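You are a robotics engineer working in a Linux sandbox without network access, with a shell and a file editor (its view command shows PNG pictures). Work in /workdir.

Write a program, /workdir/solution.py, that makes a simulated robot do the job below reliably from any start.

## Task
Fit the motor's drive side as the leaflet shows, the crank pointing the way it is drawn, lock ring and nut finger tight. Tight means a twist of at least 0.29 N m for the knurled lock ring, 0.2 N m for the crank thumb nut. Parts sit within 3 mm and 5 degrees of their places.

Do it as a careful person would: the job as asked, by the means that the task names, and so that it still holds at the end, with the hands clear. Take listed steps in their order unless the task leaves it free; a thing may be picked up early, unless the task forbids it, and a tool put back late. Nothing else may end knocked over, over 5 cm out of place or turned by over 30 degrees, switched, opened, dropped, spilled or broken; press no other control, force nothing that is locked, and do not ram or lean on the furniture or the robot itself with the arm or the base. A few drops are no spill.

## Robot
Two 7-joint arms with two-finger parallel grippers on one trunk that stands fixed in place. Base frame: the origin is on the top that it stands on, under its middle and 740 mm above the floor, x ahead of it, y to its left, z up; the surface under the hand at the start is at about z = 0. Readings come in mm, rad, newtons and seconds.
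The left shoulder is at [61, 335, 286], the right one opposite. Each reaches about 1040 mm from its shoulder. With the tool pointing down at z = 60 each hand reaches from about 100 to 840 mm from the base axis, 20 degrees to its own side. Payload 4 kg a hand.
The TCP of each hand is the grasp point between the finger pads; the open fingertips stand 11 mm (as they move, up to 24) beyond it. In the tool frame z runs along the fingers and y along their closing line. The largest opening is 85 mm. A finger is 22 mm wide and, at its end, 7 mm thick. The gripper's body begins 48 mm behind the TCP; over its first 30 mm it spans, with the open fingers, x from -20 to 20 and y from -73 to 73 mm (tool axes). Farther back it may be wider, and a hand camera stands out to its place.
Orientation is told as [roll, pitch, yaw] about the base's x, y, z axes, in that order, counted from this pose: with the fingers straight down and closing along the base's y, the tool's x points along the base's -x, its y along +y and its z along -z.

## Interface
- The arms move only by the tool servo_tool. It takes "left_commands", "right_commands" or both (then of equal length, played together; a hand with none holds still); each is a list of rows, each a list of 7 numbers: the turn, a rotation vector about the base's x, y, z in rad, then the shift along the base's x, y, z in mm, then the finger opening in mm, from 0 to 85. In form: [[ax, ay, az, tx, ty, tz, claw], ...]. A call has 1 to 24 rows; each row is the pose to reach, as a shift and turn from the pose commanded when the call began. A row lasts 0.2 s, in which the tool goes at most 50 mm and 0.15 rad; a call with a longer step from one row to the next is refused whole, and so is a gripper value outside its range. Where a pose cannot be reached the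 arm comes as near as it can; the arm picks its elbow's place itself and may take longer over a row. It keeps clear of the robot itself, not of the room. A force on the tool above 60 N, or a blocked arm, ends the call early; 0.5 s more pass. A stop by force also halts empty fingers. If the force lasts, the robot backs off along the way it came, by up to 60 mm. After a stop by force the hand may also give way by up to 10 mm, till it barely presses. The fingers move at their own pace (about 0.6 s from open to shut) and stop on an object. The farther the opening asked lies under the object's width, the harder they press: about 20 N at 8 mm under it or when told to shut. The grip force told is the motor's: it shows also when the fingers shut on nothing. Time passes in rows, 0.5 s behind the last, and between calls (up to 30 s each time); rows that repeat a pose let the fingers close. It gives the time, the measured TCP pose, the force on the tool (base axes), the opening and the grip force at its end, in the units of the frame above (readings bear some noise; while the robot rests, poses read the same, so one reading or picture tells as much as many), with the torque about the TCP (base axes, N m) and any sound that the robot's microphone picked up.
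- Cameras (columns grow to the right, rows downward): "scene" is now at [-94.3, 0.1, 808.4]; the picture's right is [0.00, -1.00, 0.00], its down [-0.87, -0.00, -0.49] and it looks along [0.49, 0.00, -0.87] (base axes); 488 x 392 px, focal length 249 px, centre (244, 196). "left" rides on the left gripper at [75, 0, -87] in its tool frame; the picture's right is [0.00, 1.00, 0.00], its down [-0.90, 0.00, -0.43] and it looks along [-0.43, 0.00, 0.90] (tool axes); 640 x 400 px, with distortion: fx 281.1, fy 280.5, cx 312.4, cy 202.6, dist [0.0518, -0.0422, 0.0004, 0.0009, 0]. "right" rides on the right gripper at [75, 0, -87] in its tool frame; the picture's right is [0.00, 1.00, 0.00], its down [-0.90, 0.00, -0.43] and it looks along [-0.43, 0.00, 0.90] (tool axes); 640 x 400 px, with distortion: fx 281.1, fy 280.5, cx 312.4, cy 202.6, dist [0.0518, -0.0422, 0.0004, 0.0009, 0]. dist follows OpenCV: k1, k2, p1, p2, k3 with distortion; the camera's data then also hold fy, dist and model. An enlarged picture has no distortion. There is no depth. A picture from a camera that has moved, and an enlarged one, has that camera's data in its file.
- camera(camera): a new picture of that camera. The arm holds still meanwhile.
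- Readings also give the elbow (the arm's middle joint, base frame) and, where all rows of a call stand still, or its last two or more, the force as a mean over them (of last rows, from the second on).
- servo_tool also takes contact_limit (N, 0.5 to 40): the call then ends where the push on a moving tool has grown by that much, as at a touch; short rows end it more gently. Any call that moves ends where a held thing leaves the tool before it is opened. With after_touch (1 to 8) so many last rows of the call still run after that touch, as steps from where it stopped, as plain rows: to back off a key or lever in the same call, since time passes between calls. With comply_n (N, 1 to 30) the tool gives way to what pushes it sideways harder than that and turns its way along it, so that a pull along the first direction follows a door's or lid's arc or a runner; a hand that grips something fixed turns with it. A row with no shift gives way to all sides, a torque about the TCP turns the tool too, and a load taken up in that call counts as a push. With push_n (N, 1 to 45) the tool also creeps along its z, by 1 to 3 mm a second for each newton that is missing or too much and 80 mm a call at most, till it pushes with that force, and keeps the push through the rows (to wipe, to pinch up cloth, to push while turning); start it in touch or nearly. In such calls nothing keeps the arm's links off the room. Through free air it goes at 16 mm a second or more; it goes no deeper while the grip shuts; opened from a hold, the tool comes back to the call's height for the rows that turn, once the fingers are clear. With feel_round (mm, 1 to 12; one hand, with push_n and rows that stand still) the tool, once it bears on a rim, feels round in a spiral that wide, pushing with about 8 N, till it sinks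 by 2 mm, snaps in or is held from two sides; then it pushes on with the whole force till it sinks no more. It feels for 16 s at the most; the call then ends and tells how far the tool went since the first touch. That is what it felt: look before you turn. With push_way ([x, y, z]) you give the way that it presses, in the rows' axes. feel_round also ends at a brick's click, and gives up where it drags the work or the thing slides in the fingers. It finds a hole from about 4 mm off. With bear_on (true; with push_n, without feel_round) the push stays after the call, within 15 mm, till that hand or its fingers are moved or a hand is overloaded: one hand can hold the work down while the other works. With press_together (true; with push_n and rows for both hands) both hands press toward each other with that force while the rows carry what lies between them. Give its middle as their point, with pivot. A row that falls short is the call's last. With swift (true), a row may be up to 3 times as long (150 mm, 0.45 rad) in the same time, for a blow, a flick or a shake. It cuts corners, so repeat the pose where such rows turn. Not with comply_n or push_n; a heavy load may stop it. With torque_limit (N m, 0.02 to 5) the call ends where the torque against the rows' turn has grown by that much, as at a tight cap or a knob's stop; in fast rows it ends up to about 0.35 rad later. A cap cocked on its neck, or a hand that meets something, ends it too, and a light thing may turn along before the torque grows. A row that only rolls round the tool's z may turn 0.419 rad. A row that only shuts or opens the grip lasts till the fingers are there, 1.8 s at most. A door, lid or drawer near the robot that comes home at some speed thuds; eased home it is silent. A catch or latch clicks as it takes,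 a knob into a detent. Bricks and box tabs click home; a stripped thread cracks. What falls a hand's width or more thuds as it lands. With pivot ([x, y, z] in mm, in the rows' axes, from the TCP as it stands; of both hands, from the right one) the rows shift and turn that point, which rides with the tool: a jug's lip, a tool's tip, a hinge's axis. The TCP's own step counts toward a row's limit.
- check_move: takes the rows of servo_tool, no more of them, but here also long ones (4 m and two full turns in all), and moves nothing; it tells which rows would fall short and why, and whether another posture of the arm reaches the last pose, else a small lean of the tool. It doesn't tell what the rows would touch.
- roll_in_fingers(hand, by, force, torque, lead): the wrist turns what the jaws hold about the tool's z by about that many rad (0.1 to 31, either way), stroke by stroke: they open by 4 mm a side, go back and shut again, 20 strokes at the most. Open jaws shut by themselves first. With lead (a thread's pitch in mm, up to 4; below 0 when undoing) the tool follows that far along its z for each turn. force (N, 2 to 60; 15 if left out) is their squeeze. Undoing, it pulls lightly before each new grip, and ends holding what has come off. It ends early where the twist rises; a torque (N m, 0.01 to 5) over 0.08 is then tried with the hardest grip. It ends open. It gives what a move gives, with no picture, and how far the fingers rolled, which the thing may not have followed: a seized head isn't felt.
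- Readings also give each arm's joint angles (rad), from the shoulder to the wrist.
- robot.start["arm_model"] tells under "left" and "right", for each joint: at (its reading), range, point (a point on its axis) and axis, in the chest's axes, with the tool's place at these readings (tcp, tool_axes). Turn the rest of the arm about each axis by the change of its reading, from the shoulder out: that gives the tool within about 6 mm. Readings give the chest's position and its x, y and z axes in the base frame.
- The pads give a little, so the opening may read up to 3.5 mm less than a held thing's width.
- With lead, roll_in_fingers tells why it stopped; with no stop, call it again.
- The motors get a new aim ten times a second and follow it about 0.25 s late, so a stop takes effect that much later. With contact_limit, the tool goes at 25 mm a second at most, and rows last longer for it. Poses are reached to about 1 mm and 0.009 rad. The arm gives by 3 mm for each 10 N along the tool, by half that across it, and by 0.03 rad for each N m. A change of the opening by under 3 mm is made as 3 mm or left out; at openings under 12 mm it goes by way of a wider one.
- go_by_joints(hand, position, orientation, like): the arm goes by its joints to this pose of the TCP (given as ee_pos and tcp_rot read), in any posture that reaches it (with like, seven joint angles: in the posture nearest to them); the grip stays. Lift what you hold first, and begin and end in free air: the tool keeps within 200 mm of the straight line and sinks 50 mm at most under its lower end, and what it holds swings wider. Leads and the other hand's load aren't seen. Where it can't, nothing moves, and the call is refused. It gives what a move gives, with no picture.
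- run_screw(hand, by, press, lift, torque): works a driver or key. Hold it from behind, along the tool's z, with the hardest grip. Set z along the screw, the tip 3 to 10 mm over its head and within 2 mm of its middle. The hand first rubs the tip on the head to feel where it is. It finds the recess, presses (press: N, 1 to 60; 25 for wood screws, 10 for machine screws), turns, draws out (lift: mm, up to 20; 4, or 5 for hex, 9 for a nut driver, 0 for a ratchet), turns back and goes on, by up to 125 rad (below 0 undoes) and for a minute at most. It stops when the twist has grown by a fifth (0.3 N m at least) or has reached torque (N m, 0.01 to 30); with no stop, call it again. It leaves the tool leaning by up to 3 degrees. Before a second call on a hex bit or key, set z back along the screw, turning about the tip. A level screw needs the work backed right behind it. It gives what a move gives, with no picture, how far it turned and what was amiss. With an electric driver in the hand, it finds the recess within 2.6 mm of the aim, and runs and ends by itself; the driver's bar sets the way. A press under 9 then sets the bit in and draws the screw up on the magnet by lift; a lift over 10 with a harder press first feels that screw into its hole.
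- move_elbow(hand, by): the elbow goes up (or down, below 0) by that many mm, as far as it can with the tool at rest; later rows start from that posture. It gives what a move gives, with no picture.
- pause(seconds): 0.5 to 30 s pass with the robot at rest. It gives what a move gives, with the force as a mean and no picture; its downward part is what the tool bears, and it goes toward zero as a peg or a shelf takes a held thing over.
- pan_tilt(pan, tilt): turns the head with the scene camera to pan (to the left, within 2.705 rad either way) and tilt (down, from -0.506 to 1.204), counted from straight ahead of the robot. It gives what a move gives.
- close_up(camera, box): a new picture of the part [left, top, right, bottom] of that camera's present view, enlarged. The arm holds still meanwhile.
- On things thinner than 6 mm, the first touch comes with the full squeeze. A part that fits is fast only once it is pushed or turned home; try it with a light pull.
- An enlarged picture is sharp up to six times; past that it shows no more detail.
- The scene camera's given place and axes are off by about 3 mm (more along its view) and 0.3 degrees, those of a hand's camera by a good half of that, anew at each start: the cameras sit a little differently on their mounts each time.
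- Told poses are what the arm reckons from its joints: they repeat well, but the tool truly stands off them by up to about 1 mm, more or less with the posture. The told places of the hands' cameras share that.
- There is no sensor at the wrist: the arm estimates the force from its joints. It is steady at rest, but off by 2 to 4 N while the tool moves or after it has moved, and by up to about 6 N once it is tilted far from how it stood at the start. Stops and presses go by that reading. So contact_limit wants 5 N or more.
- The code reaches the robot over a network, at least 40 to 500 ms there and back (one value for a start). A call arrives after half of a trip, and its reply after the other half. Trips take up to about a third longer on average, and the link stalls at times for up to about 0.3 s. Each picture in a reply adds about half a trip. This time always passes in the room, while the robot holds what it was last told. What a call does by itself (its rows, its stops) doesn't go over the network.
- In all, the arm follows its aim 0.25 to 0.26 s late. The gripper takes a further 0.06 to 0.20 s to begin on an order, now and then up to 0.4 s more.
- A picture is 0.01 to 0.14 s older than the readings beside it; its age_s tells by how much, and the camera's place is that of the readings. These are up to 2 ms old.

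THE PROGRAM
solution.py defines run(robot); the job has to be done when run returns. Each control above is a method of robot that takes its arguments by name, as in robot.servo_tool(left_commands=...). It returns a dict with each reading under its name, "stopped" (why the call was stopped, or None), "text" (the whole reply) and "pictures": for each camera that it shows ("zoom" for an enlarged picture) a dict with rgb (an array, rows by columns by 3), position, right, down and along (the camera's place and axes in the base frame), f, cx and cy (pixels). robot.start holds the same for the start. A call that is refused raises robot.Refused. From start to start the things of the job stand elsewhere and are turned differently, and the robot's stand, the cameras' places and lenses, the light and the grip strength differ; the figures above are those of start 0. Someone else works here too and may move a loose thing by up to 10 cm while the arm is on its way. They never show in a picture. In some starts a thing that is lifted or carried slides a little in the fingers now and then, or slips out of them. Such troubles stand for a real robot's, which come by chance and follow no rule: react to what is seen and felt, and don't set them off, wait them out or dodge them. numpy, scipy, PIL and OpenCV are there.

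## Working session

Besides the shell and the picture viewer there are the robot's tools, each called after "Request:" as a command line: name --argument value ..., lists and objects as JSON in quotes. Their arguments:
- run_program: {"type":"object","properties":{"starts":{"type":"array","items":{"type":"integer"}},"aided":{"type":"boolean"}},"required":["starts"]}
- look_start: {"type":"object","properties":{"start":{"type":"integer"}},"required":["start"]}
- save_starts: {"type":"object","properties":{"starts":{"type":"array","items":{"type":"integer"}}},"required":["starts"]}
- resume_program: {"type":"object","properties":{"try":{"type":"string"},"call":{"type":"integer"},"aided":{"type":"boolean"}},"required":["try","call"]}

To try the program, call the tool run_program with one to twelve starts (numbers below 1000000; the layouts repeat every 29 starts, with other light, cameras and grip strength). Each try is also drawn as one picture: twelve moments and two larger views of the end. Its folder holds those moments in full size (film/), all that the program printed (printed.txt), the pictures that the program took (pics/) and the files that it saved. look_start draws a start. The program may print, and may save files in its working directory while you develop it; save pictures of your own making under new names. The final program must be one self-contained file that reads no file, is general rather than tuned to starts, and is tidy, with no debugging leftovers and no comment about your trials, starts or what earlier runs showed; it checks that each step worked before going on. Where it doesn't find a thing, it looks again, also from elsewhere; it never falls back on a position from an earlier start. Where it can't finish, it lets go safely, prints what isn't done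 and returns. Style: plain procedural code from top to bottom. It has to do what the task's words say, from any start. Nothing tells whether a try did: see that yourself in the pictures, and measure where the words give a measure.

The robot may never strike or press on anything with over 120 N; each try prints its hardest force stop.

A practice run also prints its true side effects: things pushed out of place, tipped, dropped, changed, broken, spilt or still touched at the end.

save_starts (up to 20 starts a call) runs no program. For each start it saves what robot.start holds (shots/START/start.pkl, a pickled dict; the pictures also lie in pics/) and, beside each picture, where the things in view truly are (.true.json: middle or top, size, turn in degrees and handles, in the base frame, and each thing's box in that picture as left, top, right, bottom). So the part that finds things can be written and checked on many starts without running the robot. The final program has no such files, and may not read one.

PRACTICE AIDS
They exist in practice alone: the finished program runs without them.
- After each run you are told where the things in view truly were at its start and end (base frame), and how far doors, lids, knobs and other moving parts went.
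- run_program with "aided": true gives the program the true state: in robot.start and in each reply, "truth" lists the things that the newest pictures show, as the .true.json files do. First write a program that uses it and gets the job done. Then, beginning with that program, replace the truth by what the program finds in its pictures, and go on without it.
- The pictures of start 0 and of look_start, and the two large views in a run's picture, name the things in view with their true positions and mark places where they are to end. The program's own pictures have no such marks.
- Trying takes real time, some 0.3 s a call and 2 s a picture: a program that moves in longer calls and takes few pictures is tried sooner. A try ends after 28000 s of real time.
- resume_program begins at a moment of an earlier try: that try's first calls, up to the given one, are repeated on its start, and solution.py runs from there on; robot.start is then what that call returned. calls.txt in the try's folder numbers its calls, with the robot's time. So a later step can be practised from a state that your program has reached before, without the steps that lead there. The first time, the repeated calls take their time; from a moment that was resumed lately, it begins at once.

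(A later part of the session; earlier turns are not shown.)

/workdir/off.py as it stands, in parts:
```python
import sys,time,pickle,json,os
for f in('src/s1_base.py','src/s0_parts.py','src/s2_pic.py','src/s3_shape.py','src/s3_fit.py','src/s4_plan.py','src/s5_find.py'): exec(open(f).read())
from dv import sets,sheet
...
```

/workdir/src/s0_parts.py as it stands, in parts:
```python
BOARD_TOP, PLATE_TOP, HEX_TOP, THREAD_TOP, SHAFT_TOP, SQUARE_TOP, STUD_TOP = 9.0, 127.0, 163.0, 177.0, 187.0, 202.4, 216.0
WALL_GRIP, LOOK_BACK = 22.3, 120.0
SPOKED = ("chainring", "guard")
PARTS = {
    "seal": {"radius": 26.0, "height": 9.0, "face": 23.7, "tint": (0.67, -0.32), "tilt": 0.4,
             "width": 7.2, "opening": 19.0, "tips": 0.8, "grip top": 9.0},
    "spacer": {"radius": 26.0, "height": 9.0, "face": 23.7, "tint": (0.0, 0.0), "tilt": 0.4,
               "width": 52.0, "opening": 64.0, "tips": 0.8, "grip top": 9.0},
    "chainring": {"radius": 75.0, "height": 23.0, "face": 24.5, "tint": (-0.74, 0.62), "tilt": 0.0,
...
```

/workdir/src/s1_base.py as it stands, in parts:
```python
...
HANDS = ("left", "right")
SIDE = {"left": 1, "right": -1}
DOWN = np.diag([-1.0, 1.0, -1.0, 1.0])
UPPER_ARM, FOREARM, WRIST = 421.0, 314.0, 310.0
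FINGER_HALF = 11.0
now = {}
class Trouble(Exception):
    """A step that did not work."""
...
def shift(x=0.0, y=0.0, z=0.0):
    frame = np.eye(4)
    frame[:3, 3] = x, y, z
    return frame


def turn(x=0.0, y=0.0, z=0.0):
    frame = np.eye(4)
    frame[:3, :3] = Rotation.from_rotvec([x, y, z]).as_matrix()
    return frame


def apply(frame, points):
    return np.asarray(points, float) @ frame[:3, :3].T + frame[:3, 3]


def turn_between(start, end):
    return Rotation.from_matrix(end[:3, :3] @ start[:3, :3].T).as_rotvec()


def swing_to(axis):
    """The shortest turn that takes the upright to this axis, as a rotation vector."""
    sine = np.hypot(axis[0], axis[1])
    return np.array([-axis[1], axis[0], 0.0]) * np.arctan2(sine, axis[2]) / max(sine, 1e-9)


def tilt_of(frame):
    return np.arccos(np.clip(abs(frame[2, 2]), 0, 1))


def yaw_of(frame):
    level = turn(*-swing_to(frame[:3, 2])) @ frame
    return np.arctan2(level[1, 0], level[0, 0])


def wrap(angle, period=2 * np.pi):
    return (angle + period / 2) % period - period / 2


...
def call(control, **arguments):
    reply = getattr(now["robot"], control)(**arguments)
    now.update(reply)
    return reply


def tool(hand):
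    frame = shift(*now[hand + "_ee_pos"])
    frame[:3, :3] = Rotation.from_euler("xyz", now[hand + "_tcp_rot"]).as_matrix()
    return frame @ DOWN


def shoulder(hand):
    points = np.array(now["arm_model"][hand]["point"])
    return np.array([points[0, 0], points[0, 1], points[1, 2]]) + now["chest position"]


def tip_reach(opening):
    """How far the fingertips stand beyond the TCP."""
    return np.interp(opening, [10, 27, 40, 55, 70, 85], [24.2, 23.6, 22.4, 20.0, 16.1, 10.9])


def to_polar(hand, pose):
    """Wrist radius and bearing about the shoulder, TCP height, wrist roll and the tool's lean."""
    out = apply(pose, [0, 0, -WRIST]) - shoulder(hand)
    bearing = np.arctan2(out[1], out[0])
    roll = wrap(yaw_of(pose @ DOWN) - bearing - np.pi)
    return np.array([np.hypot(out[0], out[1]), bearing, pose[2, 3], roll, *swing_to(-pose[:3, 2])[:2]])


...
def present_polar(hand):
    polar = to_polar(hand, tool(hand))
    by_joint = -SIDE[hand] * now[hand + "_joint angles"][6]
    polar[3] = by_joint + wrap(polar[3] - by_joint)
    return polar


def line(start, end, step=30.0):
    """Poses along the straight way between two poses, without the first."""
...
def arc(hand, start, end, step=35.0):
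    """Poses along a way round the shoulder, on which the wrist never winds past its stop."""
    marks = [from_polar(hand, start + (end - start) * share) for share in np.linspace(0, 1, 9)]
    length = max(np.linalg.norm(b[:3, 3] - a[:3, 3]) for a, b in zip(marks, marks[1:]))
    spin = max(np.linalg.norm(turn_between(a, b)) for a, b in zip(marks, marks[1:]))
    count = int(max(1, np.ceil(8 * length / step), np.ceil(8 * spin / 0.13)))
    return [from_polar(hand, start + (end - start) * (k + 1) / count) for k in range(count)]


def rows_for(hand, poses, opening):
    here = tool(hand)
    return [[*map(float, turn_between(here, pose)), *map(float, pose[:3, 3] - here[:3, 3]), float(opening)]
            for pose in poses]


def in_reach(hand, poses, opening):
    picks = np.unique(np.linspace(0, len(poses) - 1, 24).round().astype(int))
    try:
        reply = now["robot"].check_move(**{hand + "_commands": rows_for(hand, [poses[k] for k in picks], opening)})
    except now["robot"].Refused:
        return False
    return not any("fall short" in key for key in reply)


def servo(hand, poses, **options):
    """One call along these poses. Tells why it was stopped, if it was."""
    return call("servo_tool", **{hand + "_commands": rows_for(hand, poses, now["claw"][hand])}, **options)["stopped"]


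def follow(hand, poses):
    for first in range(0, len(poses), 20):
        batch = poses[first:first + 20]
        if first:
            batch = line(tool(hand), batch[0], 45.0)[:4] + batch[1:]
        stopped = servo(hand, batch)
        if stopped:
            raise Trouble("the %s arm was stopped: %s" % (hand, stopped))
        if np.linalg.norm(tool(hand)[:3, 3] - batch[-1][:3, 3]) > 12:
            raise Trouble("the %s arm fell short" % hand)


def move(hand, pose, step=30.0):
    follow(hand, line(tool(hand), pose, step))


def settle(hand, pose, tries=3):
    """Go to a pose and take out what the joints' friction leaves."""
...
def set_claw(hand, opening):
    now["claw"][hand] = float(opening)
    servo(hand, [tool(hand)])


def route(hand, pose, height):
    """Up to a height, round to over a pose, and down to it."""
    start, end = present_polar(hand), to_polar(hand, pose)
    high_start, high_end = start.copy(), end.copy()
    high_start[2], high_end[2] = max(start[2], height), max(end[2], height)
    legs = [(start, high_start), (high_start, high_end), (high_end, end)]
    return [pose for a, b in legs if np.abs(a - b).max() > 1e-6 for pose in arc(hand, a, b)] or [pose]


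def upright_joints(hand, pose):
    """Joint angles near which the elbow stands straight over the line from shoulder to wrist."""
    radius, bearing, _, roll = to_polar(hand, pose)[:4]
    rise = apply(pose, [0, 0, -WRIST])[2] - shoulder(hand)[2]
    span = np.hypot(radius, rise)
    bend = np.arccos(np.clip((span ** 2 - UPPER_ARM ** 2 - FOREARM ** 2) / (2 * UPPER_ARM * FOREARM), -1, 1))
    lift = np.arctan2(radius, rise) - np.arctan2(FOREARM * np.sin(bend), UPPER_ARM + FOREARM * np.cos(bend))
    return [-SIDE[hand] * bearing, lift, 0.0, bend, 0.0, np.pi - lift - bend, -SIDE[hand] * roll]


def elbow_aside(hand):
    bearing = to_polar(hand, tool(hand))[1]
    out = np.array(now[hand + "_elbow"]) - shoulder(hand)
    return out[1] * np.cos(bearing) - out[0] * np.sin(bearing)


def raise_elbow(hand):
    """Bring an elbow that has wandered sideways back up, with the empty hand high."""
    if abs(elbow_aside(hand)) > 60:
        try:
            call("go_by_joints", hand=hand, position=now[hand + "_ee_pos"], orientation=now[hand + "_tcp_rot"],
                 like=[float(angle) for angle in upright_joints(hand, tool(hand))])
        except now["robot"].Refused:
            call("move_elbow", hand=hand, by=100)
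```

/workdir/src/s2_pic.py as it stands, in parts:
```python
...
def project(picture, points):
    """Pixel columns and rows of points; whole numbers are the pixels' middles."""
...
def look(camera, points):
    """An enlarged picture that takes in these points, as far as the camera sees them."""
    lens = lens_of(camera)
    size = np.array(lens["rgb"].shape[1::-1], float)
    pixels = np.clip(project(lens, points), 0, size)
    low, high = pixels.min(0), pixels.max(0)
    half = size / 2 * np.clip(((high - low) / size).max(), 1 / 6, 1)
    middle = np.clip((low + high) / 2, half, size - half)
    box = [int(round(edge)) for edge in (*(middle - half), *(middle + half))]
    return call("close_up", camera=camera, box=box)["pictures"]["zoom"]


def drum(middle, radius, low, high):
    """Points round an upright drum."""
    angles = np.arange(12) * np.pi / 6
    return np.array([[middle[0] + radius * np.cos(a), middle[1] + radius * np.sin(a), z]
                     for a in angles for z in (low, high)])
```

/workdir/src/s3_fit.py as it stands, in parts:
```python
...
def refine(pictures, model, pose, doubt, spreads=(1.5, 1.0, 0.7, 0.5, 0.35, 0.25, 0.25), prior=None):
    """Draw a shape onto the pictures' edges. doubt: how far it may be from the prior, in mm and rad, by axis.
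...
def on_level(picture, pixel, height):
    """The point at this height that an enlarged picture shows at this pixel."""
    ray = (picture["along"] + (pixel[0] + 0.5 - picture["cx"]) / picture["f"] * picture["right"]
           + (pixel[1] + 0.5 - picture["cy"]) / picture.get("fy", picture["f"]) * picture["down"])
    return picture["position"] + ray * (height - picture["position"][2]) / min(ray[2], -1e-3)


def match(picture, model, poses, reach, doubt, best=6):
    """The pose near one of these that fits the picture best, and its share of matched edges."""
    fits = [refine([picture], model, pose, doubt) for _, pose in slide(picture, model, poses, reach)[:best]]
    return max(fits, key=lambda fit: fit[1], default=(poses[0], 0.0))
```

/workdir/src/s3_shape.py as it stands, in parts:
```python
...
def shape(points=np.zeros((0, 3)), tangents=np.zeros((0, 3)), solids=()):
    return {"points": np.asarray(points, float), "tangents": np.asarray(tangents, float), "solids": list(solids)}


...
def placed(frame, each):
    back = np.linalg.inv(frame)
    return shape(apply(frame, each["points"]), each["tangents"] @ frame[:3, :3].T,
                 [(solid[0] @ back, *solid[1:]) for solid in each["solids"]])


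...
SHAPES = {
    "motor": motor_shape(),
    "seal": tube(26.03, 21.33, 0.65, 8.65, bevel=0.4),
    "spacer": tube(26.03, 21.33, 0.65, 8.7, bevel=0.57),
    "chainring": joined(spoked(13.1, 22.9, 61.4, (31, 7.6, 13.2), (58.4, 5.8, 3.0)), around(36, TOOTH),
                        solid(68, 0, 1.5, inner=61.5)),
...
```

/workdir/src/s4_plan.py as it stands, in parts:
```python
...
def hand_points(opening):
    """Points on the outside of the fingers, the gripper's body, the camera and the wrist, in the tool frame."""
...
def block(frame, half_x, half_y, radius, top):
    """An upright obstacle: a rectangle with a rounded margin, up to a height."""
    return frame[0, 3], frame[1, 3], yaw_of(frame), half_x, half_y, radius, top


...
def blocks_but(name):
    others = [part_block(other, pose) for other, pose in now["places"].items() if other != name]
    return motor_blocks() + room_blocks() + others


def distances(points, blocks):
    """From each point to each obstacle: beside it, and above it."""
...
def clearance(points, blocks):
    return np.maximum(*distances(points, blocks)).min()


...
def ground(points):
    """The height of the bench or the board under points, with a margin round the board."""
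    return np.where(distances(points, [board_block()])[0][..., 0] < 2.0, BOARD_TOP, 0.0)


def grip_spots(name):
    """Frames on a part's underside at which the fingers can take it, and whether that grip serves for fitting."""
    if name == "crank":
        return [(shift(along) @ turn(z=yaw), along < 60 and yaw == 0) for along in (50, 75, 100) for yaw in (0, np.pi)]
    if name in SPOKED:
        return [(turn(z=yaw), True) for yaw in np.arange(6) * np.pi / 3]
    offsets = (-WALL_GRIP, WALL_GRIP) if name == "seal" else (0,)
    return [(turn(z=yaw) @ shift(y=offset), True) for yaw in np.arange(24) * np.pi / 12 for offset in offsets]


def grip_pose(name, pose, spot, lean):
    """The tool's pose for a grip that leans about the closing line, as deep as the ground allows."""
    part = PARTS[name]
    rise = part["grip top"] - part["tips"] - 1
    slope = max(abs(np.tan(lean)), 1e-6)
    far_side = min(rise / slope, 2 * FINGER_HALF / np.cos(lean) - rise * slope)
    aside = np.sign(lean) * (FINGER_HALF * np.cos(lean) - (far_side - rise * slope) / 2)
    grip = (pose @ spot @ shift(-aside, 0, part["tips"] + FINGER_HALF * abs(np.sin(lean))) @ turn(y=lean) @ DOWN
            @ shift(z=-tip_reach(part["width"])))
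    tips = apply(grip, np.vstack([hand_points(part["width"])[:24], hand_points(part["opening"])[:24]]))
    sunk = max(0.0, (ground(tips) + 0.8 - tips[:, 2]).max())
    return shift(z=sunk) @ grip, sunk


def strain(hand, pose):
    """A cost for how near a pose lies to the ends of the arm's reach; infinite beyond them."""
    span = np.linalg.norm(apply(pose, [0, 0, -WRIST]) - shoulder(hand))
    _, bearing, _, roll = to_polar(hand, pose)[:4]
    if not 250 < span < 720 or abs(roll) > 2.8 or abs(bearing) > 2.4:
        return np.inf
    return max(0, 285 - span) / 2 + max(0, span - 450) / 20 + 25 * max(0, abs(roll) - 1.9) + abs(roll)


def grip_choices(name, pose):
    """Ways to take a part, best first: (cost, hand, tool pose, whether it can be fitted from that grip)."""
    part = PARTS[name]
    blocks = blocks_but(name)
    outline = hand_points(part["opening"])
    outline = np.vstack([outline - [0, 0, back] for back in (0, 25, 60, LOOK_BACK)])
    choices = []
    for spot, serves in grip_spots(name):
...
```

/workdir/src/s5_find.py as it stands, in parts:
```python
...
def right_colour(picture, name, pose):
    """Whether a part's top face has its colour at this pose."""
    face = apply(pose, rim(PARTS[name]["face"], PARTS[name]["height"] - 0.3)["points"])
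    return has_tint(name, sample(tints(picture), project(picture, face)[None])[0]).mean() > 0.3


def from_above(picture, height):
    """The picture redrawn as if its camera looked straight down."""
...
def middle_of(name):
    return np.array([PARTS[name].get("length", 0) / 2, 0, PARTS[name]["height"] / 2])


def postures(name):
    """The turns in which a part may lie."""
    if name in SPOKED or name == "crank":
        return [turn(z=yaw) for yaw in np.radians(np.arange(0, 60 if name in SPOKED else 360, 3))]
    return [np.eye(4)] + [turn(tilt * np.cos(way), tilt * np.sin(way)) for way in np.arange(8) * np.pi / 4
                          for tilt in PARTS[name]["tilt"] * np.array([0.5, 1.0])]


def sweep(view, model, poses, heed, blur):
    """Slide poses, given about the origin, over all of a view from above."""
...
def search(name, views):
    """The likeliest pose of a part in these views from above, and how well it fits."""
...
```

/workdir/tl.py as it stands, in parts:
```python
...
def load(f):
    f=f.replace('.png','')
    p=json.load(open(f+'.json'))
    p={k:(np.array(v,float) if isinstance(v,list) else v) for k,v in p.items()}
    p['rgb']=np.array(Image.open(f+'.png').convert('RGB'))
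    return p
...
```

View /workdir/pics/a.png

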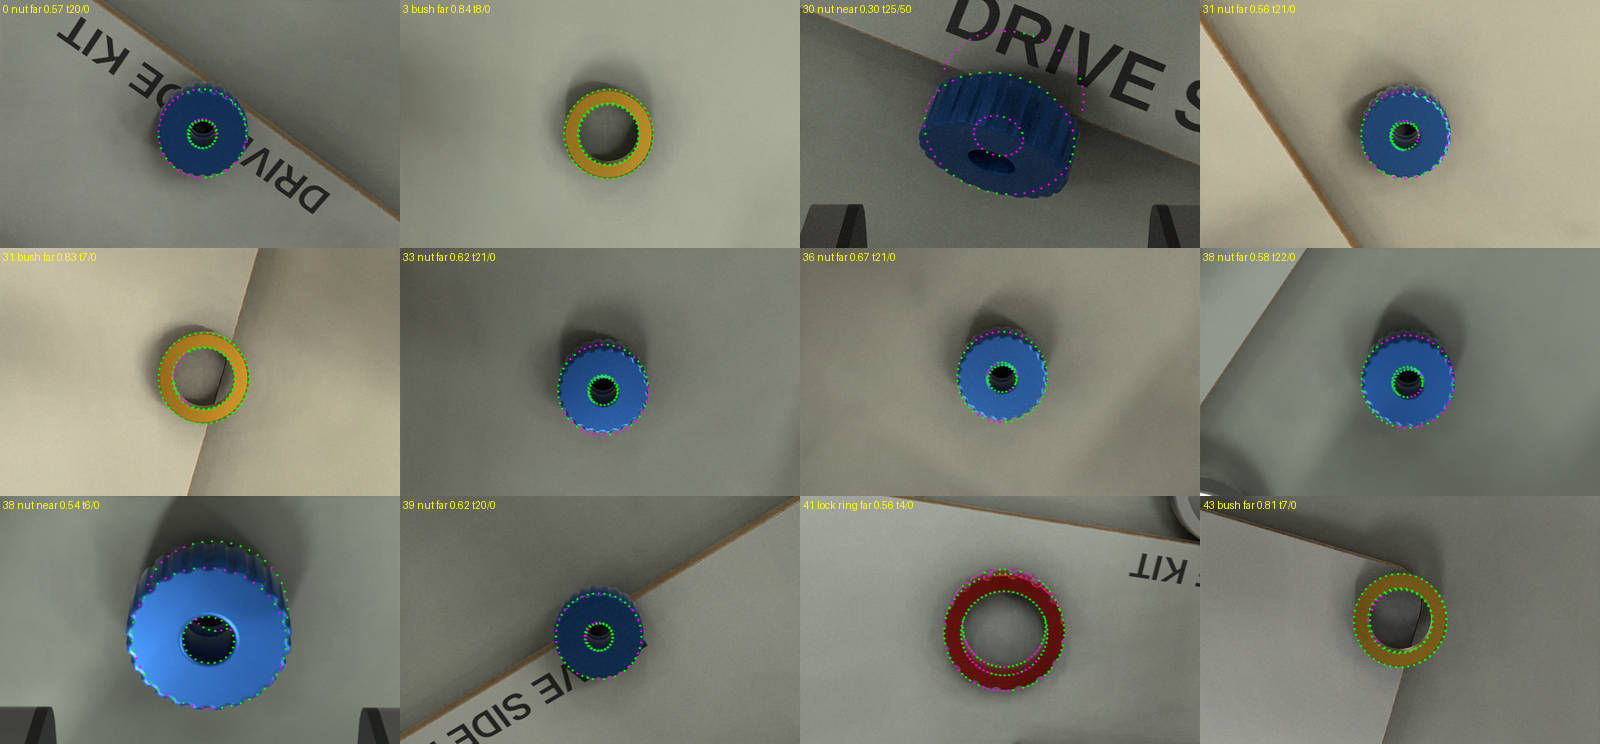

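```bash
cd /workdir && grep -h -i -E "roll|twist" runs/01[0-7]*/printed.txt | cut -c1-420 | head -14; grep -h -i -o -E "stopped[^.]{0,160}" runs/0*/printed.txt | sed 's/[0-9.]\+/N/g' | sort | uniq -c | sort -rn | head -12; python3 - <<'E'
import json
d=json.load(open('/workdir/shots/3/pics/000_scene.true.json'))
print(d.keys())
for o in d['things']: print({k:v for k,v in o.items() if k not in('box',)})
E
```

```text
   | stops so far: 1, the hardest at 65 N | fingers rolled: 6.301 | strokes: 3
   | stops so far: 1, the hardest at 65 N | fingers rolled: 6.301 | strokes: 3
   | stops so far: 1, the hardest at 65 N | fingers rolled: 6.301 | strokes: 3
   | stops so far: 1, the hardest at 65 N | fingers rolled: 16.93 | strokes: 6
   | stops so far: 1, the hardest at 65 N | fingers rolled: 8.186 | strokes: 5 | stopped: it turns too hard, or the strokes slip, at about 0.41 N m
dict_keys(['stopped', 'text', 't', 'left_ee_pos', 'left_tcp_rot', 'left_ft_force', 'left_mean force', 'left_wrist_torque', 'left_opening', 'left_grasp_force', 'left_joint angles', 'left_elbow', 'right_ee_pos', 'right_tcp_rot', 'right_ft_force', 'right_mean force', 'right_wrist_torque', 'right_opening', 'right_grasp_force', 'right_joint angles', 'right_elbow', 'chest position', 'chest axes', 'head pan, tilt', 'stops s
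      7 stopped in row N (right hand): the force on the tool changed by as much as was asked; the commanded pose now lies on the row's line, as far along as the tool got
      5 stopped in row N (right hand): the force on the tool changed by as mu
      4 stopped in row N (left hand): the force on the tool changed by as muc
      1 stopped: it turns too hard, or the strokes slip, at about N
      1 stopped', 'text', 't', 'left_ee_pos', 'left_tcp_rot', 'left_ft_force', 'left_wrist_torque', 'left_opening', 'left_grasp_force', 'left_joint angles', 'left_elbow', 'rig
      1 stopped', 'text', 't', 'left_ee_pos', 'left_tcp_rot', 'left_ft_force', 'left_mean force', 'left_wrist_torque', 'left_opening', 'left_grasp_force', 'left_joint angles',
      1 stopped', 'text', 'right hand would fall short', 'truth', 'pictures'])
      1 stopped in row N (right hand): the force on the tool changed by as muc
      1 stopped in row N (left hand): the force on the tool changed by as much as was asked; the commanded pose now lies on the row's line, as far along as the tool got
      1 stopped (right hand): the arm was blocked (upper arm on something outside); the commanded pose is now the measured one
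dict_keys(['time_s', 'things'])
{'name': 'dust seal', 'centre': [207.0, 568.0, 5.0], 'size': [52.0, 52.0, 9.0], 'yaw': -169.0, 'tilt': 0, 'foot_top_z': [0.0, 9.0]}
{'name': 'chainring spacer', 'centre': [286.0, 146.0, 14.0], 'size': [52.0, 52.0, 9.0], 'yaw': 134.0, 'tilt': 0, 'foot_top_z': [9.0, 18.0]}
{'name': 'dished chainring', 'centre': [415.0, 425.0, 21.0], 'size': [148.0, 145.0, 23.0], 'yaw': -78.0, 'tilt': 0, 'foot_top_z': [9.0, 32.0]}
{'name': 'chain guard', 'centre': [430.0, -119.0, 20.0], 'size': [164.0, 162.0, 22.0], 'yaw': 145.0, 'tilt': 0, 'foot_top_z': [9.0, 31.0]}
{'name': 'short crank', 'centre': [275.0, 351.0, 18.0], 'size': [183.0, 35.0, 18.0], 'yaw': -90.0, 'tilt': 0, 'foot_top_z': [9.0, 27.0]}
{'name': 'knurled lock ring', 'centre': [152.0, 110.0, 6.0], 'size': [47.0, 47.0, 11.0], 'yaw': 27.0, 'tilt': 0, 'foot_top_z': [0.0, 11.0]}
{'name': 'crank thumb nut', 'centre': [220.0, 326.0, 7.0], 'size': [27.0, 27.0, 14.0], 'yaw': -13.0, 'tilt': 0, 'foot_top_z': [0.0, 14.0]}
{'name': 'cradled motor', 'centre': [405.0, 194.0, 113.0], 'size': [191.0, 140.0, 207.0], 'yaw': -90.0, 'tilt': 0, 'foot_top_z': [9.0, 216.0]}
{'name': 'drive kit board', 'centre': [375.0, 190.0, 5.0], 'size': [720.0, 270.0, 9.0], 'yaw': -90.0, 'tilt': 0, 'foot_top_z': [0.0, 9.0]}
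{'name': 'motor leaflet', 'centre': [632.0, 445.0, 133.0], 'size': [420.0, 193.0, 265.0], 'yaw': -91.0, 'tilt': 0, 'foot_top_z': [0.0, 265.0]}
```

```bash
cd /workdir && python3 - <<'E'
s=open('src/s1_base.py').read()
a=s.index('def route('); b=s.index('def upright_joints(')
s=s[:a]+'''def route(hand, pose, height):
    """Three legs of poses: up to a height, round to over a pose, and down to it."""
    start, end = present_polar(hand), to_polar(hand, pose)
    high_start, high_end = start.copy(), end.copy()
    high_start[2], high_end[2] = max(start[2], height), max(end[2], height)
    return [arc(hand, a, b) if np.abs(a - b).max() > 1e-6 else []
            for a, b in ((start, high_start), (high_start, high_end), (high_end, end))]


'''+s[b:]
s=s.replace('''def wrap(angle''','''def gap(one, other):
    return np.linalg.norm(one[:3, 3] - other[:3, 3])


def angle_gap(one, other):
    return np.linalg.norm(turn_between(one, other))


def wrap(angle''')
s=s.replace('if np.linalg.norm(tool(hand)[:3, 3] - batch[-1][:3, 3]) > 12:','if gap(tool(hand), batch[-1]) > 12:')
s=s.replace('''        here = tool(hand)
        if np.linalg.norm(here[:3, 3] - pose[:3, 3]) < 0.5 and np.linalg.norm(turn_between(here, pose)) < 0.008:''','''        if gap(tool(hand), pose) < 0.5 and angle_gap(tool(hand), pose) < 0.008:''')
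s=s.replace('''    length = max(np.linalg.norm(b[:3, 3] - a[:3, 3]) for a, b in zip(marks, marks[1:]))
    spin = max(np.linalg.norm(turn_between(a, b)) for a, b in zip(marks, marks[1:]))''','''    length, spin = max(map(gap, marks, marks[1:])), max(map(angle_gap, marks, marks[1:]))''')
s=s.replace('''def in_reach(hand, poses, opening):''','''def in_reach(hand, poses):''').replace('for k in picks], opening)}','for k in picks])}')
s=s.replace('def rows_for(hand, poses, opening):','def rows_for(hand, poses):').replace('float(opening)]\n','now["claw"][hand]]\n').replace('rows_for(hand, poses, now["claw"][hand])','rows_for(hand, poses)')
s=s.replace('SIDE = {"left": 1, "right": -1}','SIDE = {"left": 1, "right": -1}\nOTHER = {"left": "right", "right": "left"}')
open('src/s1_base.py','w').write(s)

s=open('src/s2_pic.py').read()
s=s.replace('''    return call("close_up", camera=camera, box=box)["pictures"]["zoom"]
''','''    picture = dict(call("close_up", camera=camera, box=box)["pictures"]["zoom"])
    axes = tool(camera)[:3, :3] if camera in HANDS else np.eye(3)
    picture["position"] = picture["position"] + axes @ now["camera error"][camera]
    if camera in HANDS:
        picture["fingers"] = np.zeros(picture["rgb"].shape[:2], np.uint8)
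        for finger in apply(tool(camera), hand_points(now[camera + "_opening"])[:24]).reshape(2, 12, 3):
            cv2.fillConvexPoly(picture["fingers"], cv2.convexHull(project(picture, finger).astype(np.int32)), 1)
    note(pic=picture, cam=camera)
    return picture
''')
open('src/s2_pic.py','w').write(s)

s=open('src/s4_plan.py').read()
a=s.index('def grip_spots(')
s=s[:a]+'''def grip_spots(name):
    """Frames on a part's underside at which the fingers can take it, and what each costs."""
    if name == "crank":
        return [(shift(along) @ turn(z=yaw), (along - 35) / 2 + (0 if along < 60 and yaw == 0 else 60))
                for along in (35, 50, 75, 100) for yaw in (0, np.pi)]
    if name in SPOKED:
        return [(turn(z=yaw), 0) for yaw in np.arange(12) * np.pi / 6]
    offsets = (-WALL_GRIP, WALL_GRIP) if name == "seal" else (0,)
    return [(turn(z=yaw) @ shift(y=offset), 0) for yaw in np.arange(24) * np.pi / 12 for offset in offsets]


def grip_pose(name, pose, spot, lean):
    """The tool's pose for a grip that leans about the closing line, and how far the ground holds it up."""
    part = PARTS[name]
    rise = part["grip top"] - part["tips"] - 1
    slope = max(abs(np.tan(lean)), 1e-6)
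    far_side = min(rise / slope, 2 * FINGER_HALF / np.cos(lean) - rise * slope)
    aside = np.sign(lean) * (FINGER_HALF * np.cos(lean) - (far_side - rise * slope) / 2)
    grip = (pose @ spot @ shift(-aside, 0, part["tips"] + FINGER_HALF * abs(np.sin(lean))) @ turn(y=lean) @ DOWN
            @ shift(z=-tip_reach(part["width"])))
    tips = apply(grip, np.vstack([hand_points(part["width"])[:24], hand_points(part["opening"])[:24]]))
    raised = max(0.0, (ground(tips) + 0.8 - tips[:, 2]).max())
    return shift(z=raised) @ grip, raised


def strain(hand, pose):
    """A cost for how near a pose lies to the ends of the arm's reach or to the other arm; infinite beyond them."""
    span = np.linalg.norm(apply(pose, [0, 0, -WRIST]) - shoulder(hand))
    _, bearing, _, roll = to_polar(hand, pose)[:4]
    beside_other = np.linalg.norm(pose[:2, 3] - shoulder(OTHER[hand])[:2])
    if not 250 < span < 720 or abs(roll) > 2.8 or abs(bearing) > 2.4 or beside_other < 170:
        return np.inf
    return (max(0, 285 - span) / 2 + max(0, span - 450) / 20 + 25 * max(0, abs(roll) - 1.9) + abs(roll)
            + max(0, 260 - beside_other) / 2 + max(0, -SIDE[hand] * pose[1, 3] - 170) / 2 + 2 * angle_gap(tool(hand), pose))


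def crowding(points, blocks):
    """A cost for how near the hand's outline comes to obstacles; infinite if it would touch."""
    room = min(clearance(points, blocks), 3 * (points[24:] - ground(points[24:])[:, None])[:, 2].min())
    return np.inf if room < 1 else 12 * max(0, 9 - room) + 0.3 * max(0, 40 - room)


def swept_hand(opening):
    outline = hand_points(opening)
    return np.vstack([outline - [0, 0, back] for back in (0, 25, 60, LOOK_BACK)])


def grip_choices(name, pose):
    """Ways to take a part, best first, as (cost, hand, tool pose)."""
    part = PARTS[name]
    blocks, outline = blocks_but(name), swept_hand(part["opening"])
    choices = []
    for spot, spot_cost in grip_spots(name):
        for lean in np.radians([0, -12, 12, -24, 24, -36, 36, -46, 46]):
            grip, raised = grip_pose(name, pose, spot, lean)
            if tilt_of(grip) > 0.85 or raised > part["grip top"] - part["tips"] - 3:
                continue
            cost = max(spot_cost, 60 * (lean != 0)) + 25 * abs(lean) + 25 * tilt_of(grip) + 8 * raised + 30 * abs(grip[2, 1])
            cost += crowding(apply(grip, outline), blocks)
            for hand in HANDS if cost < np.inf else ():
                total = cost + max(strain(hand, grip), strain(hand, grip @ shift(z=-LOOK_BACK)))
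                total += 40 * sum(hand == used and angle_gap(grip, failed) < 0.4 and gap(grip, failed) < 20
                                  for used, failed in now["failed grips"])
                if total < np.inf:
                    choices.append((total, hand, grip))
    return sorted(choices, key=lambda choice: choice[0])


def outline_of(name, margin=0.0):
    """Points round a part, in its own frame."""
    part = PARTS[name]
    stations = np.linspace(0, part["length"], 5) if "length" in part else [0]
    return np.vstack([drum((x, 0), part["radius"] + margin, 0, part["height"]) for x in stations])


def way_to(hand, pose, then=()):
    """A way to a pose, as low as may be, that the arm can go and on which hand and load touch nothing; or None."""
    name, hold = now["held"][hand] or (None, None)
    outline = hand_points(max(now["claw"][hand], now[hand + "_opening"]))
    outline = np.vstack([outline, apply(hold, outline_of(name))]) if name else outline
    blocks = blocks_but(name) + [block(np.eye(4), 2000, 2000, 0, BOARD_TOP)]
    least = min(clearance(apply(end, outline), blocks) for end in (tool(hand), pose))
    for height in (70, 100, 140, 200, 270, 330, 400):
        up, over, down = route(hand, pose, height)
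        ends = [clearance(apply(end, outline), blocks) for end in ((up or [tool(hand)])[-1], (over or [pose])[-1])]
        rooms = [clearance(apply(step, outline), blocks) for step in over]
        short = gap(tool(hand), pose) < 15 and angle_gap(tool(hand), pose) < 0.1
        if short or min(rooms + ends) > (18 if height < 200 else min(18, max(min(ends), 4) - 1)):
            if all(clearance(apply(step, outline), blocks) > min(least, 3) - 2 for step in up + down):
                if in_reach(hand, up + over + down + [pose] + list(then)):
                    return up + over + down + [pose]
    return None


def first_way(choices, then=lambda pose: ()):
    """Go the first of these (cost, hand, pose) that can be gone; tells which it was."""
    refused = []
    for _, hand, pose in choices:
        if len(refused) < 25 and not any(hand == used and angle_gap(pose, other) < 0.2 and gap(pose, other) < 30
                                         for used, other in refused):
            park(OTHER[hand])
            way = way_to(hand, pose, then(pose))
            if way:
                follow(hand, way)
                return hand, pose
            refused.append((hand, pose))
    raise Trouble("no way leads there")


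def park(hand):
    """Bring an empty hand high up to its own side."""
    y = SIDE[hand] * max(SIDE[hand] * now["spindle"][1, 3] + 340, 290)
    poses = [shift(x, y, 380) @ turn(z=yaw * SIDE[hand] * np.pi / 2) @ DOWN for x in (330, 400) for yaw in (1, -1)]
    if min(gap(tool(hand), pose) for pose in poses) < 15:
        return
    for pose in sorted(poses, key=lambda pose: pose[0, 3] + abs(to_polar(hand, pose)[3] - present_polar(hand)[3])):
        way = way_to(hand, pose)
        if way:
            follow(hand, way)
            break
    else:
        servo(hand, line(tool(hand), shift(z=max(0, 380 - tool(hand)[2, 3])) @ tool(hand)))
        by_joints(hand, poses[0])
    raise_elbow(hand)
'''
open('src/s4_plan.py','w').write(s)

s=open('src/s1_base.py').read()
a=s.index('def raise_elbow(')
s=s[:a]+'''def by_joints(hand, pose):
    try:
        call("go_by_joints", hand=hand, position=pose[:3, 3].tolist(),
             orientation=Rotation.from_matrix((pose @ DOWN)[:3, :3]).as_euler("xyz").tolist(),
             like=[float(angle) for angle in upright_joints(hand, pose)])
    except now["robot"].Refused:
        call("move_elbow", hand=hand, by=100)


def raise_elbow(hand):
    """Bring an elbow that has wandered sideways back up, with the empty hand high."""
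    if abs(elbow_aside(hand)) > 60:
        by_joints(hand, tool(hand))
'''
open('src/s1_base.py','w').write(s)

s=open('src/s0_parts.py').read()
for n,seat,rest in (("seal",126.5,177.5),("spacer",135.5,0),("chainring",131.5,0),("guard",143.0,0),("lock ring",165.5,0),("bush",177.0,0),("crank",186.0,0),("nut",204.0,0)):
    s=s.replace('"%s": {"radius"'%n,'"%s": {"seat": %s, "radius"'%(n,seat))
s=s.replace('SPOKED = (','THREADS = {"lock ring": {"pitch": 1.0, "twist": 0.29}, "nut": {"pitch": 1.25, "twist": 0.2}}\nSPOKED = (')
open('src/s0_parts.py','w').write(s)
E
cat >> src/s5_find.py <<'E'


def find_motor():
    """Find the spindle with the head's camera; its x is the way that the crank is to point."""
    poses = [turn(z=yaw) for yaw in np.radians(np.arange(0, 360, 6))]
    for pan in (None, 0.0, 0.5, -0.5):
        if pan is not None:
            now["lenses"]["scene"] = call("pan_tilt", pan=pan, tilt=1.0)["pictures"]["scene"]
        view = from_above(look("scene", drum((380, 500 * (pan or 0)), 340, PLATE_TOP, PLATE_TOP)), PLATE_TOP)
        for _, pose in sweep(view, SHAPES["motor"], poses, view["within"], 3.0)[:3]:
            pose = shift(*pose[:2, 3]) @ turn(z=yaw_of(pose))
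            picture = look("scene", drum(pose[:2, 3], 130, PLATE_TOP, STUD_TOP))
            pose, share = match(picture, SHAPES["motor"], [pose @ turn(z=yaw) for yaw in np.radians(np.arange(-8, 9, 2))],
                                25, [5, 5, 1, 0.002, 0.002, 0.05])
            note("motor", pose, share)
            if share > 0.35:
                now["spindle"] = shift(*pose[:2, 3]) @ turn(z=yaw_of(pose))
                return
    raise Trouble("the motor is not to be seen")


def calibrate(hand):
    """Look at the spindle from two opposite sides: the mean is its place, half the difference the camera's error."""
    now["camera error"][hand] = np.zeros(3)
    bearing = to_polar(hand, shift(*now["spindle"][:2, 3]) @ DOWN)[1]
    seen = []
    for side in np.array([1, -1]) * (np.sign(present_polar(hand)[3]) or 1):
        first_way([(0, hand, shift(*now["spindle"][:2, 3], OVER_SPINDLE) @ turn(z=bearing - side * np.pi / 2) @ DOWN)])
        picture = look(hand, drum(now["spindle"][:2, 3], 55, PLATE_TOP, STUD_TOP))
        pose, share = match(picture, SHAPES["motor"], [now["spindle"] @ shift(z=z) for z in (0, -3, 3)], 14,
                            [5, 5, 5, 0.003, 0.003, 0.03])
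        note("calibrate " + hand, pose, share)
        if share < 0.3:
            raise Trouble("the %s hand does not see the spindle" % hand)
        seen.append(pose)
    place = (seen[0][:2, 3] + seen[1][:2, 3]) / 2
    now["camera error"][hand] = tool(hand)[:3, :3].T @ [*(place - seen[1][:2, 3]), -(seen[0][2, 3] + seen[1][2, 3]) / 2]
    now["camera error"]["scene"][:2] += place - now["spindle"][:2, 3]
    now["spindle"] = now["spindle by"][hand] = shift(*place) @ turn(z=yaw_of(seen[0]) + wrap(yaw_of(seen[1]) - yaw_of(seen[0])) / 2)
    note("spindle " + hand, now["spindle"], error=now["camera error"][hand])


def outlooks():
    """Sets of pictures of the bench: from the head, then from the hands at more and more places."""
    y = now["spindle"][1, 3]
    for hand in HANDS:
        park(hand)
    yield [look("scene", drum((275, y + 25 + side * 240), 260, 0, 20)) for side in (-1, 1)]
    for x, aside, yaw in ((None, 0, 0), (300, 200, -1), (280, 380, 1), (450, 200, 1), (300, 60, 1), (450, 380, -1)):
        for hand in HANDS:
            if x is not None:
                try:
                    first_way([(0, hand, shift(x, y + SIDE[hand] * aside, 330) @ turn(z=yaw * SIDE[hand] * np.pi / 2) @ DOWN)])
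                except Trouble:
                    continue
            yield [look(hand, apply(tool(hand), drum((10, side * 140), 190, tool(hand)[2, 3], tool(hand)[2, 3]))) for side in (-1, 1)]


def survey(wanted):
    """Find where the loose parts lie now; look on until the wanted ones are found."""
    missing = [name for name in FINDING_ORDER if name not in now["fitted"]]
    now["places"] = {}
    for pictures in outlooks():
        views = [from_above(picture, BOARD_TOP) for picture in pictures]
        for name in list(missing):
            pose, share = search(name, views)
            note("survey " + name, pose, share, name=name)
            if share > (0.33 if name == "spacer" else 0.38):
                middle = apply(pose, middle_of(name))
                now["places"][name] = (shift(*middle[:2], ground(middle) + middle_of(name)[2])
                                       @ turn(z=0 if PARTS[name]["tilt"] else yaw_of(pose)) @ shift(*-middle_of(name)))
                missing.remove(name)
        if not set(missing) & set(wanted):
            return


def sight(hand, name, pose, margin):
    """A close look at a part that should lie near this pose; gives its true pose."""
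    picture = look(hand, apply(pose, outline_of(name, margin)))
    model, middle = SHAPES[name], shift(*apply(pose, middle_of(name)))
    if PARTS[name]["tilt"]:
        poses = [middle @ posture @ shift(*-middle_of(name)) for posture in postures(name)]
        flat = match(picture, model, [shift(z=z) @ poses[0] for z in (0, -5, 5)], margin, [5, 5, 5, 0.01, 0.01, 0.01])
        tilted = match(picture, model, [pose] + poses, margin, [5, 5, 5, 0.15, 0.15, 0.15])
        pose, share = tilted if tilted[1] > 1.35 * flat[1] else flat
        pose = shift(*pose[:3, 3]) @ turn(*swing_to(pose[:3, 2]))
    else:
        turns = [turn(z=yaw) @ turn(y=pitch) for yaw in np.radians([0, -2, 2, -4, 4]) for pitch in (0, -0.07, 0.07)]
        about = pose @ shift(*middle_of(name))
        pose, share = match(picture, model, [about @ each @ shift(*-middle_of(name)) for each in turns], margin,
                            [5, 5, 6, 0.06, 0.06, 0.06])
    note("sight " + name, pose, share, name=name, colour=right_colour(picture, name, pose))
    if share < 0.33 or not right_colour(picture, name, pose):
        now["places"].pop(name, None)
        raise Trouble("the %s is not where it was" % name)
    level = BOARD_TOP * (apply(pose, middle_of(name))[2] - middle_of(name)[2] > BOARD_TOP / 2)
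    ends = apply(pose, [[0, 0, 0], [PARTS[name].get("length", 0), 0, 0]])
    if tilt_of(pose) < (0.06 if name == "crank" else 0.025) and np.abs(ends[:, 2] - level).max() < 3:
        flat = shift(*on_level(picture, project(picture, pose[:3, 3]), level)) @ turn(z=yaw_of(pose))
        pose = refine([picture], model, flat, [3, 3, 0.01, 1e-4, 1e-4, 1e-4 if PARTS[name]["tilt"] else 0.03])[0]
    now["places"][name] = pose
    return pose
E
sed -i 's/^WALL_GRIP, LOOK_BACK = 22.3, 120.0/WALL_GRIP, LOOK_BACK, OVER_SPINDLE, LOWEST_OVER_STUD = 22.3, 120.0, 262.0, 170.0\nFINDING_ORDER = ("chainring", "guard", "seal", "lock ring", "nut", "bush", "crank", "spacer")/' src/s0_parts.py
cat > src/s6_job.py <<'E'


# ---------------------------------------------------------------- taking and setting down

def feel_to(hand, pose, limit=7.0):
    """Go straight to a pose, but stop at a touch; tells how far short the tool stayed."""
    poses = line(tool(hand), pose, 10.0) + [pose]
    stopped = servo(hand, poses, contact_limit=limit)
    note("feel_to", short=gap(tool(hand), pose), stopped=(stopped or "")[:70], force=now[hand + "_ft_force"])
    return gap(tool(hand), pose)


def still_held(hand):
    if now[hand + "_opening"] < PARTS[now["held"][hand][0]]["width"] / 3:
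        name, now["held"][hand] = now["held"][hand][0], None
        raise Trouble("the %s slipped out" % name)


def let_go(hand, opening, rise):
    set_claw(hand, opening)
    now["held"][hand] = None
    move(hand, shift(z=rise) @ tool(hand))


def hover(name, pose):
    """Bring a hand to where it can look at a part on its way to the best grip."""
    now["claw"] = {hand: PARTS[name]["opening"] for hand in HANDS}
    choices = [(cost, hand, grip @ shift(z=-LOOK_BACK)) for cost, hand, grip in grip_choices(name, pose)]
    hand, back = first_way(choices, lambda back: line(back, back @ shift(z=LOOK_BACK)))
    note("hover " + hand, back, choices=len(choices), best=choices[0][0], lean=np.degrees(tilt_of(back)), elbow=elbow_aside(hand))
    return hand, back @ shift(z=LOOK_BACK)


def take(name):
    """Grip a part and lift it; tells with which hand."""
    hand, _ = hover(name, now["places"][name])
    seen = sight(hand, name, now["places"][name], 25)
    for _ in range(3):
        planned = seen
        hand, grip = hover(name, planned)
        follow(hand, line(tool(hand), grip @ shift(z=-45)) + [grip @ shift(z=-45)])
        seen = sight(hand, name, planned, 10)
        if gap(seen, planned) < 4 and angle_gap(seen, planned) < 0.1:
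            break
    grip = seen @ np.linalg.inv(planned) @ grip
    now["failed grips"].append((hand, grip))
    move(hand, grip @ shift(z=-25))
    if feel_to(hand, grip) > 3:
        raise Trouble("the fingers met something beside the %s" % name)
    hold = np.linalg.inv(tool(hand)) @ seen
    set_claw(hand, 0)
    note("shut", opening=now[hand + "_opening"], force=now[hand + "_grasp_force"])
    if not -5 < now[hand + "_opening"] - PARTS[name]["width"] < 3.5:
        set_claw(hand, PARTS[name]["opening"])
        raise Trouble("the fingers did not get the %s" % name)
    now["held"][hand] = name, hold
    now["failed grips"].pop()
    del now["places"][name]
    move(hand, shift(z=50) @ tool(hand), 15)
    return hand


def check_hold(hand, picture=None):
    """See how the part really sits in the fingers."""
    still_held(hand)
    name, hold = now["held"][hand]
    pose = tool(hand) @ hold
    picture = picture or look(hand, apply(pose, outline_of(name, 8)))
    about = shift(*apply(tool(hand), [0, 0, 18]))
    poses = [about @ turn(*tool(hand)[:3, 1] * pitch) @ np.linalg.inv(about) @ pose for pitch in (0, -0.1, 0.1)]
    pose, share = match(picture, SHAPES[name], poses, 7, [2, 2, 2, 0.04, 0.04, 0.001 if PARTS[name]["tilt"] else 0.04])
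    note("hold " + name, pose, share, name=name, moved=np.linalg.inv(tool(hand) @ hold) @ pose)
    if share > 0.3:
        now["held"][hand] = name, np.linalg.inv(tool(hand)) @ pose
    return share > 0.3


def fit_for_fitting(hand):
    name, hold = now["held"][hand]
    if name == "crank" and not (hold[0, 0] < 0 and hold[0, 3] < 62):
        return False
    return tilt_of(hold) < (0.05 if name in THREADS else 0.1)


def set_down(hand):
    """Lay the held part flat on a free spot from which it can be taken squarely."""
    name, hold = now["held"][hand]
    blocks, outline = blocks_but(name), swept_hand(PARTS[name]["opening"])
    choices = []
    for x in np.arange(130, 520, 30):
        for y in np.arange(-480, 500, 30):
            for yaw in np.arange(8) * np.pi / 4:
                place = shift(x, y) @ turn(z=yaw)
                foot = apply(place, outline_of(name, 16))[::2]
                if np.ptp(ground(foot)) > 0 or distances(foot, blocks)[0].min() < 8:
                    continue
                pose = shift(z=ground(foot)[0]) @ place @ np.linalg.inv(hold)
                again = place @ grip_spots(name)[0][0] @ DOWN
                cost = strain(hand, pose) + min(strain(each, again) for each in HANDS) + gap(pose, tool(hand)) / 25
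                if cost < np.inf:
                    choices.append((cost + crowding(apply(pose, outline), blocks), hand, shift(z=35) @ pose))
    choices = sorted([choice for choice in choices if choice[0] < np.inf], key=lambda choice: choice[0])
    _, above = first_way(choices, lambda above: line(above, shift(z=-35) @ above))
    note("set down", above, choices=len(choices))
    feel_to(hand, shift(z=-38) @ above, 6)
    pose = tool(hand) @ hold
    now["places"][name] = shift(*pose[:2, 3], ground(pose[:3, 3])) @ turn(z=0 if PARTS[name]["tilt"] else yaw_of(pose))
    let_go(hand, PARTS[name]["opening"], 50)


# ---------------------------------------------------------------- fitting

def seat_of(hand, name):
    return now["spindle by"][hand] @ shift(z=PARTS[name]["seat"])


def present(hand):
    """Carry the held part to just over the stud; gives its pose there, turned to suit the spindle."""
    name, hold = now["held"][hand]
    turns = 1 if name == "crank" else 6 if name in SPOKED else 24
    over = now["spindle by"][hand] @ shift(z=STUD_TOP + 12)
    goals = [over @ turn(z=2 * np.pi * k / turns) for k in range(turns)]
    choices = [(strain(hand, goal @ np.linalg.inv(hold)), hand, goal @ np.linalg.inv(hold)) for goal in goals]
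    choices = sorted([choice for choice in choices if choice[0] < np.inf], key=lambda choice: choice[0])
    _, pose = first_way(choices, lambda pose: line(pose, shift(z=-70) @ pose))
    return pose @ hold


def slip_on(hand):
    name = now["held"][hand][0]
    goal = present(hand)
    check_hold(hand)
    hold = now["held"][hand][1]
    above = goal @ np.linalg.inv(hold)
    settle(hand, above)
    check_hold(hand)
    depth = above[2, 3] - max(above[2, 3] - goal[2, 3] + PARTS[name]["seat"] - 1, LOWEST_OVER_STUD)
    if name == "seal":
        depth = goal[2, 3] - SHAFT_TOP - 1
    short = feel_to(hand, shift(z=-depth) @ above)
    note("lowered", tool(hand) @ hold, short=short)
    look(hand, drum(goal[:2, 3], 35, PLATE_TOP, STUD_TOP))
    if name in THREADS:
        for _ in range(5):
            reply = call("roll_in_fingers", hand=hand, by=31, force=20, torque=THREADS[name]["twist"] + 0.2, lead=THREADS[name]["pitch"])
            note("roll", tool(hand), rolled=reply.get("fingers rolled"), stopped=reply["stopped"], text=reply["text"][-200:])
            if reply["stopped"]:
                break
    let_go(hand, 15 if name == "seal" else PARTS[name]["opening"], OVER_SPINDLE - tool(hand)[2, 3])
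    now["fitted"].append(name)
    set_claw(hand, 85)
    picture = look(hand, np.vstack([drum(goal[:2, 3], 35, PLATE_TOP, STUD_TOP), apply(seat_of(hand, name), outline_of(name))]))
    picture["screens"] = placed(now["spindle by"][hand], SHAPES["motor"])["solids"]
    pose, share = match(picture, SHAPES[name], [seat_of(hand, name)], 2, [1, 1, 4, 0.03, 0.03, 0.03])
    note("seated " + name, pose, share, name=name)


def run(robot):
    now.update(robot.start, robot=robot, lenses=dict(robot.start["pictures"]), fitted=[], places={})
    now.update({"claw": dict.fromkeys(HANDS, 85.0), "held": dict.fromkeys(HANDS), "failed grips": [], "false finds": {},
                "start tools": {hand: tool(hand) for hand in HANDS}, "spindle by": {},
                "camera error": {camera: np.zeros(3) for camera in now["lenses"]}})
    find_motor()
    for hand in HANDS:
        raise_elbow(hand)
    for hand in HANDS:
        calibrate(hand)
    survey(PARTS)
    for name in PARTS:
        for attempt in range(4):
            try:
                if name not in now["places"]:
                    survey([name])
                hand = take(name)
                check_hold(hand)
                if not fit_for_fitting(hand):
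                    set_down(hand)
                    continue
                slip_on(hand)
                break
            except Trouble as trouble:
                note("TROUBLE %s" % trouble)
                if any(now["held"].values()):
                    return
                for hand in HANDS:
                    if tool(hand)[2, 3] < 100:
                        move(hand, tool(hand) @ shift(z=-60))
        else:
            return
    for hand in HANDS:
        park(hand)
E
cat > src/debug.py <<'E'


import pickle as _pickle, time as _time, traceback as _tb
_TRUE = {'seal':'dust seal','spacer':'chainring spacer','chainring':'dished chainring','guard':'chain guard','lock ring':'knurled lock ring','bush':'spindle bush','crank':'short crank','nut':'crank thumb nut'}
_log = []; _t0 = _time.time()
def _f(v):
    if isinstance(v, np.ndarray) and v.shape == (4, 4):
        return "[%.1f %.1f %.1f] tilt(%.1f %.1f) yaw %.1f" % (*v[:3, 3], *np.degrees(swing_to(v[:3, 2] * np.sign(v[2, 2]))[:2]), np.degrees(yaw_of(v if v[2, 2] > 0 else v @ DOWN)))
    if isinstance(v, (np.ndarray, list)): return str(np.round(v, 2).tolist())
    return "%.2f" % v if isinstance(v, (float, np.floating)) else str(v)
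def note(text=None, *values, **named):
    if text is None:
        _log.append(dict(pic={k: v for k, v in named['pic'].items()}, cam=named['cam'], t=now['t'], tool=tool(named['cam']) if named['cam'] in HANDS else None,
                         truth=now.get('truth'), notes=[], fitted=list(now['fitted']), held=dict(now['held']), spindle=now.get('spindle'), opening=now.get(named['cam'] + '_opening')))
        return
    name = named.pop('name', None); extra = ''
    if _log: _log[-1]['notes'].append((text, values, named, name))
    for o in now.get('truth') or []:
        if name and o['name'] == _TRUE[name] and values[0] is not None:
            extra = ' | true %s t%s y%s err %s' % (o['centre'], o['tilt'], o['yaw'], np.round(apply(values[0], [74 if name == 'crank' else 0, 0, PARTS[name]['height'] / 2]) - o['centre'], 1))
    print("%.0f #%d" % (now['t'], len(_log) - 1), text, *map(_f, values), *("%s=%s" % (k, _f(v)) for k, v in named.items()), extra, flush=True)
_run = run
def run(robot):
    try: _run(robot)
    except Exception: _tb.print_exc(file=__import__('sys').stdout)
    print('END fitted', len(now.get('fitted', [])), 't %.0f' % now['t'], 'real %.0f' % (_time.time() - _t0), 'cpu %.0f' % _time.process_time())
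    for e in _log: e['pic']['rgb'] = cv2.imencode('.png', e['pic']['rgb'])[1]
    _pickle.dump(_log, open('log.pkl', 'wb'))
E
cat > mk.sh <<'E'
cd /workdir
cat src/s1_base.py src/s0_parts.py src/s2_pic.py src/s3_shape.py src/s3_fit.py src/s4_plan.py src/s5_find.py src/s6_job.py > body.py
if [ "$1" = final ]; then grep -v '^ *note(' body.py > solution.py; else cat body.py src/debug.py $1 > solution.py; fi
python3 -m py_compile solution.py && (python3 -m pyflakes solution.py 2>/dev/null; true)
E
sh mk.sh; df -h /workdir | tail -1; du -sh runs
```

```text
/dev/vda        252G  2.1G   80G   3% /
576M	runs
```

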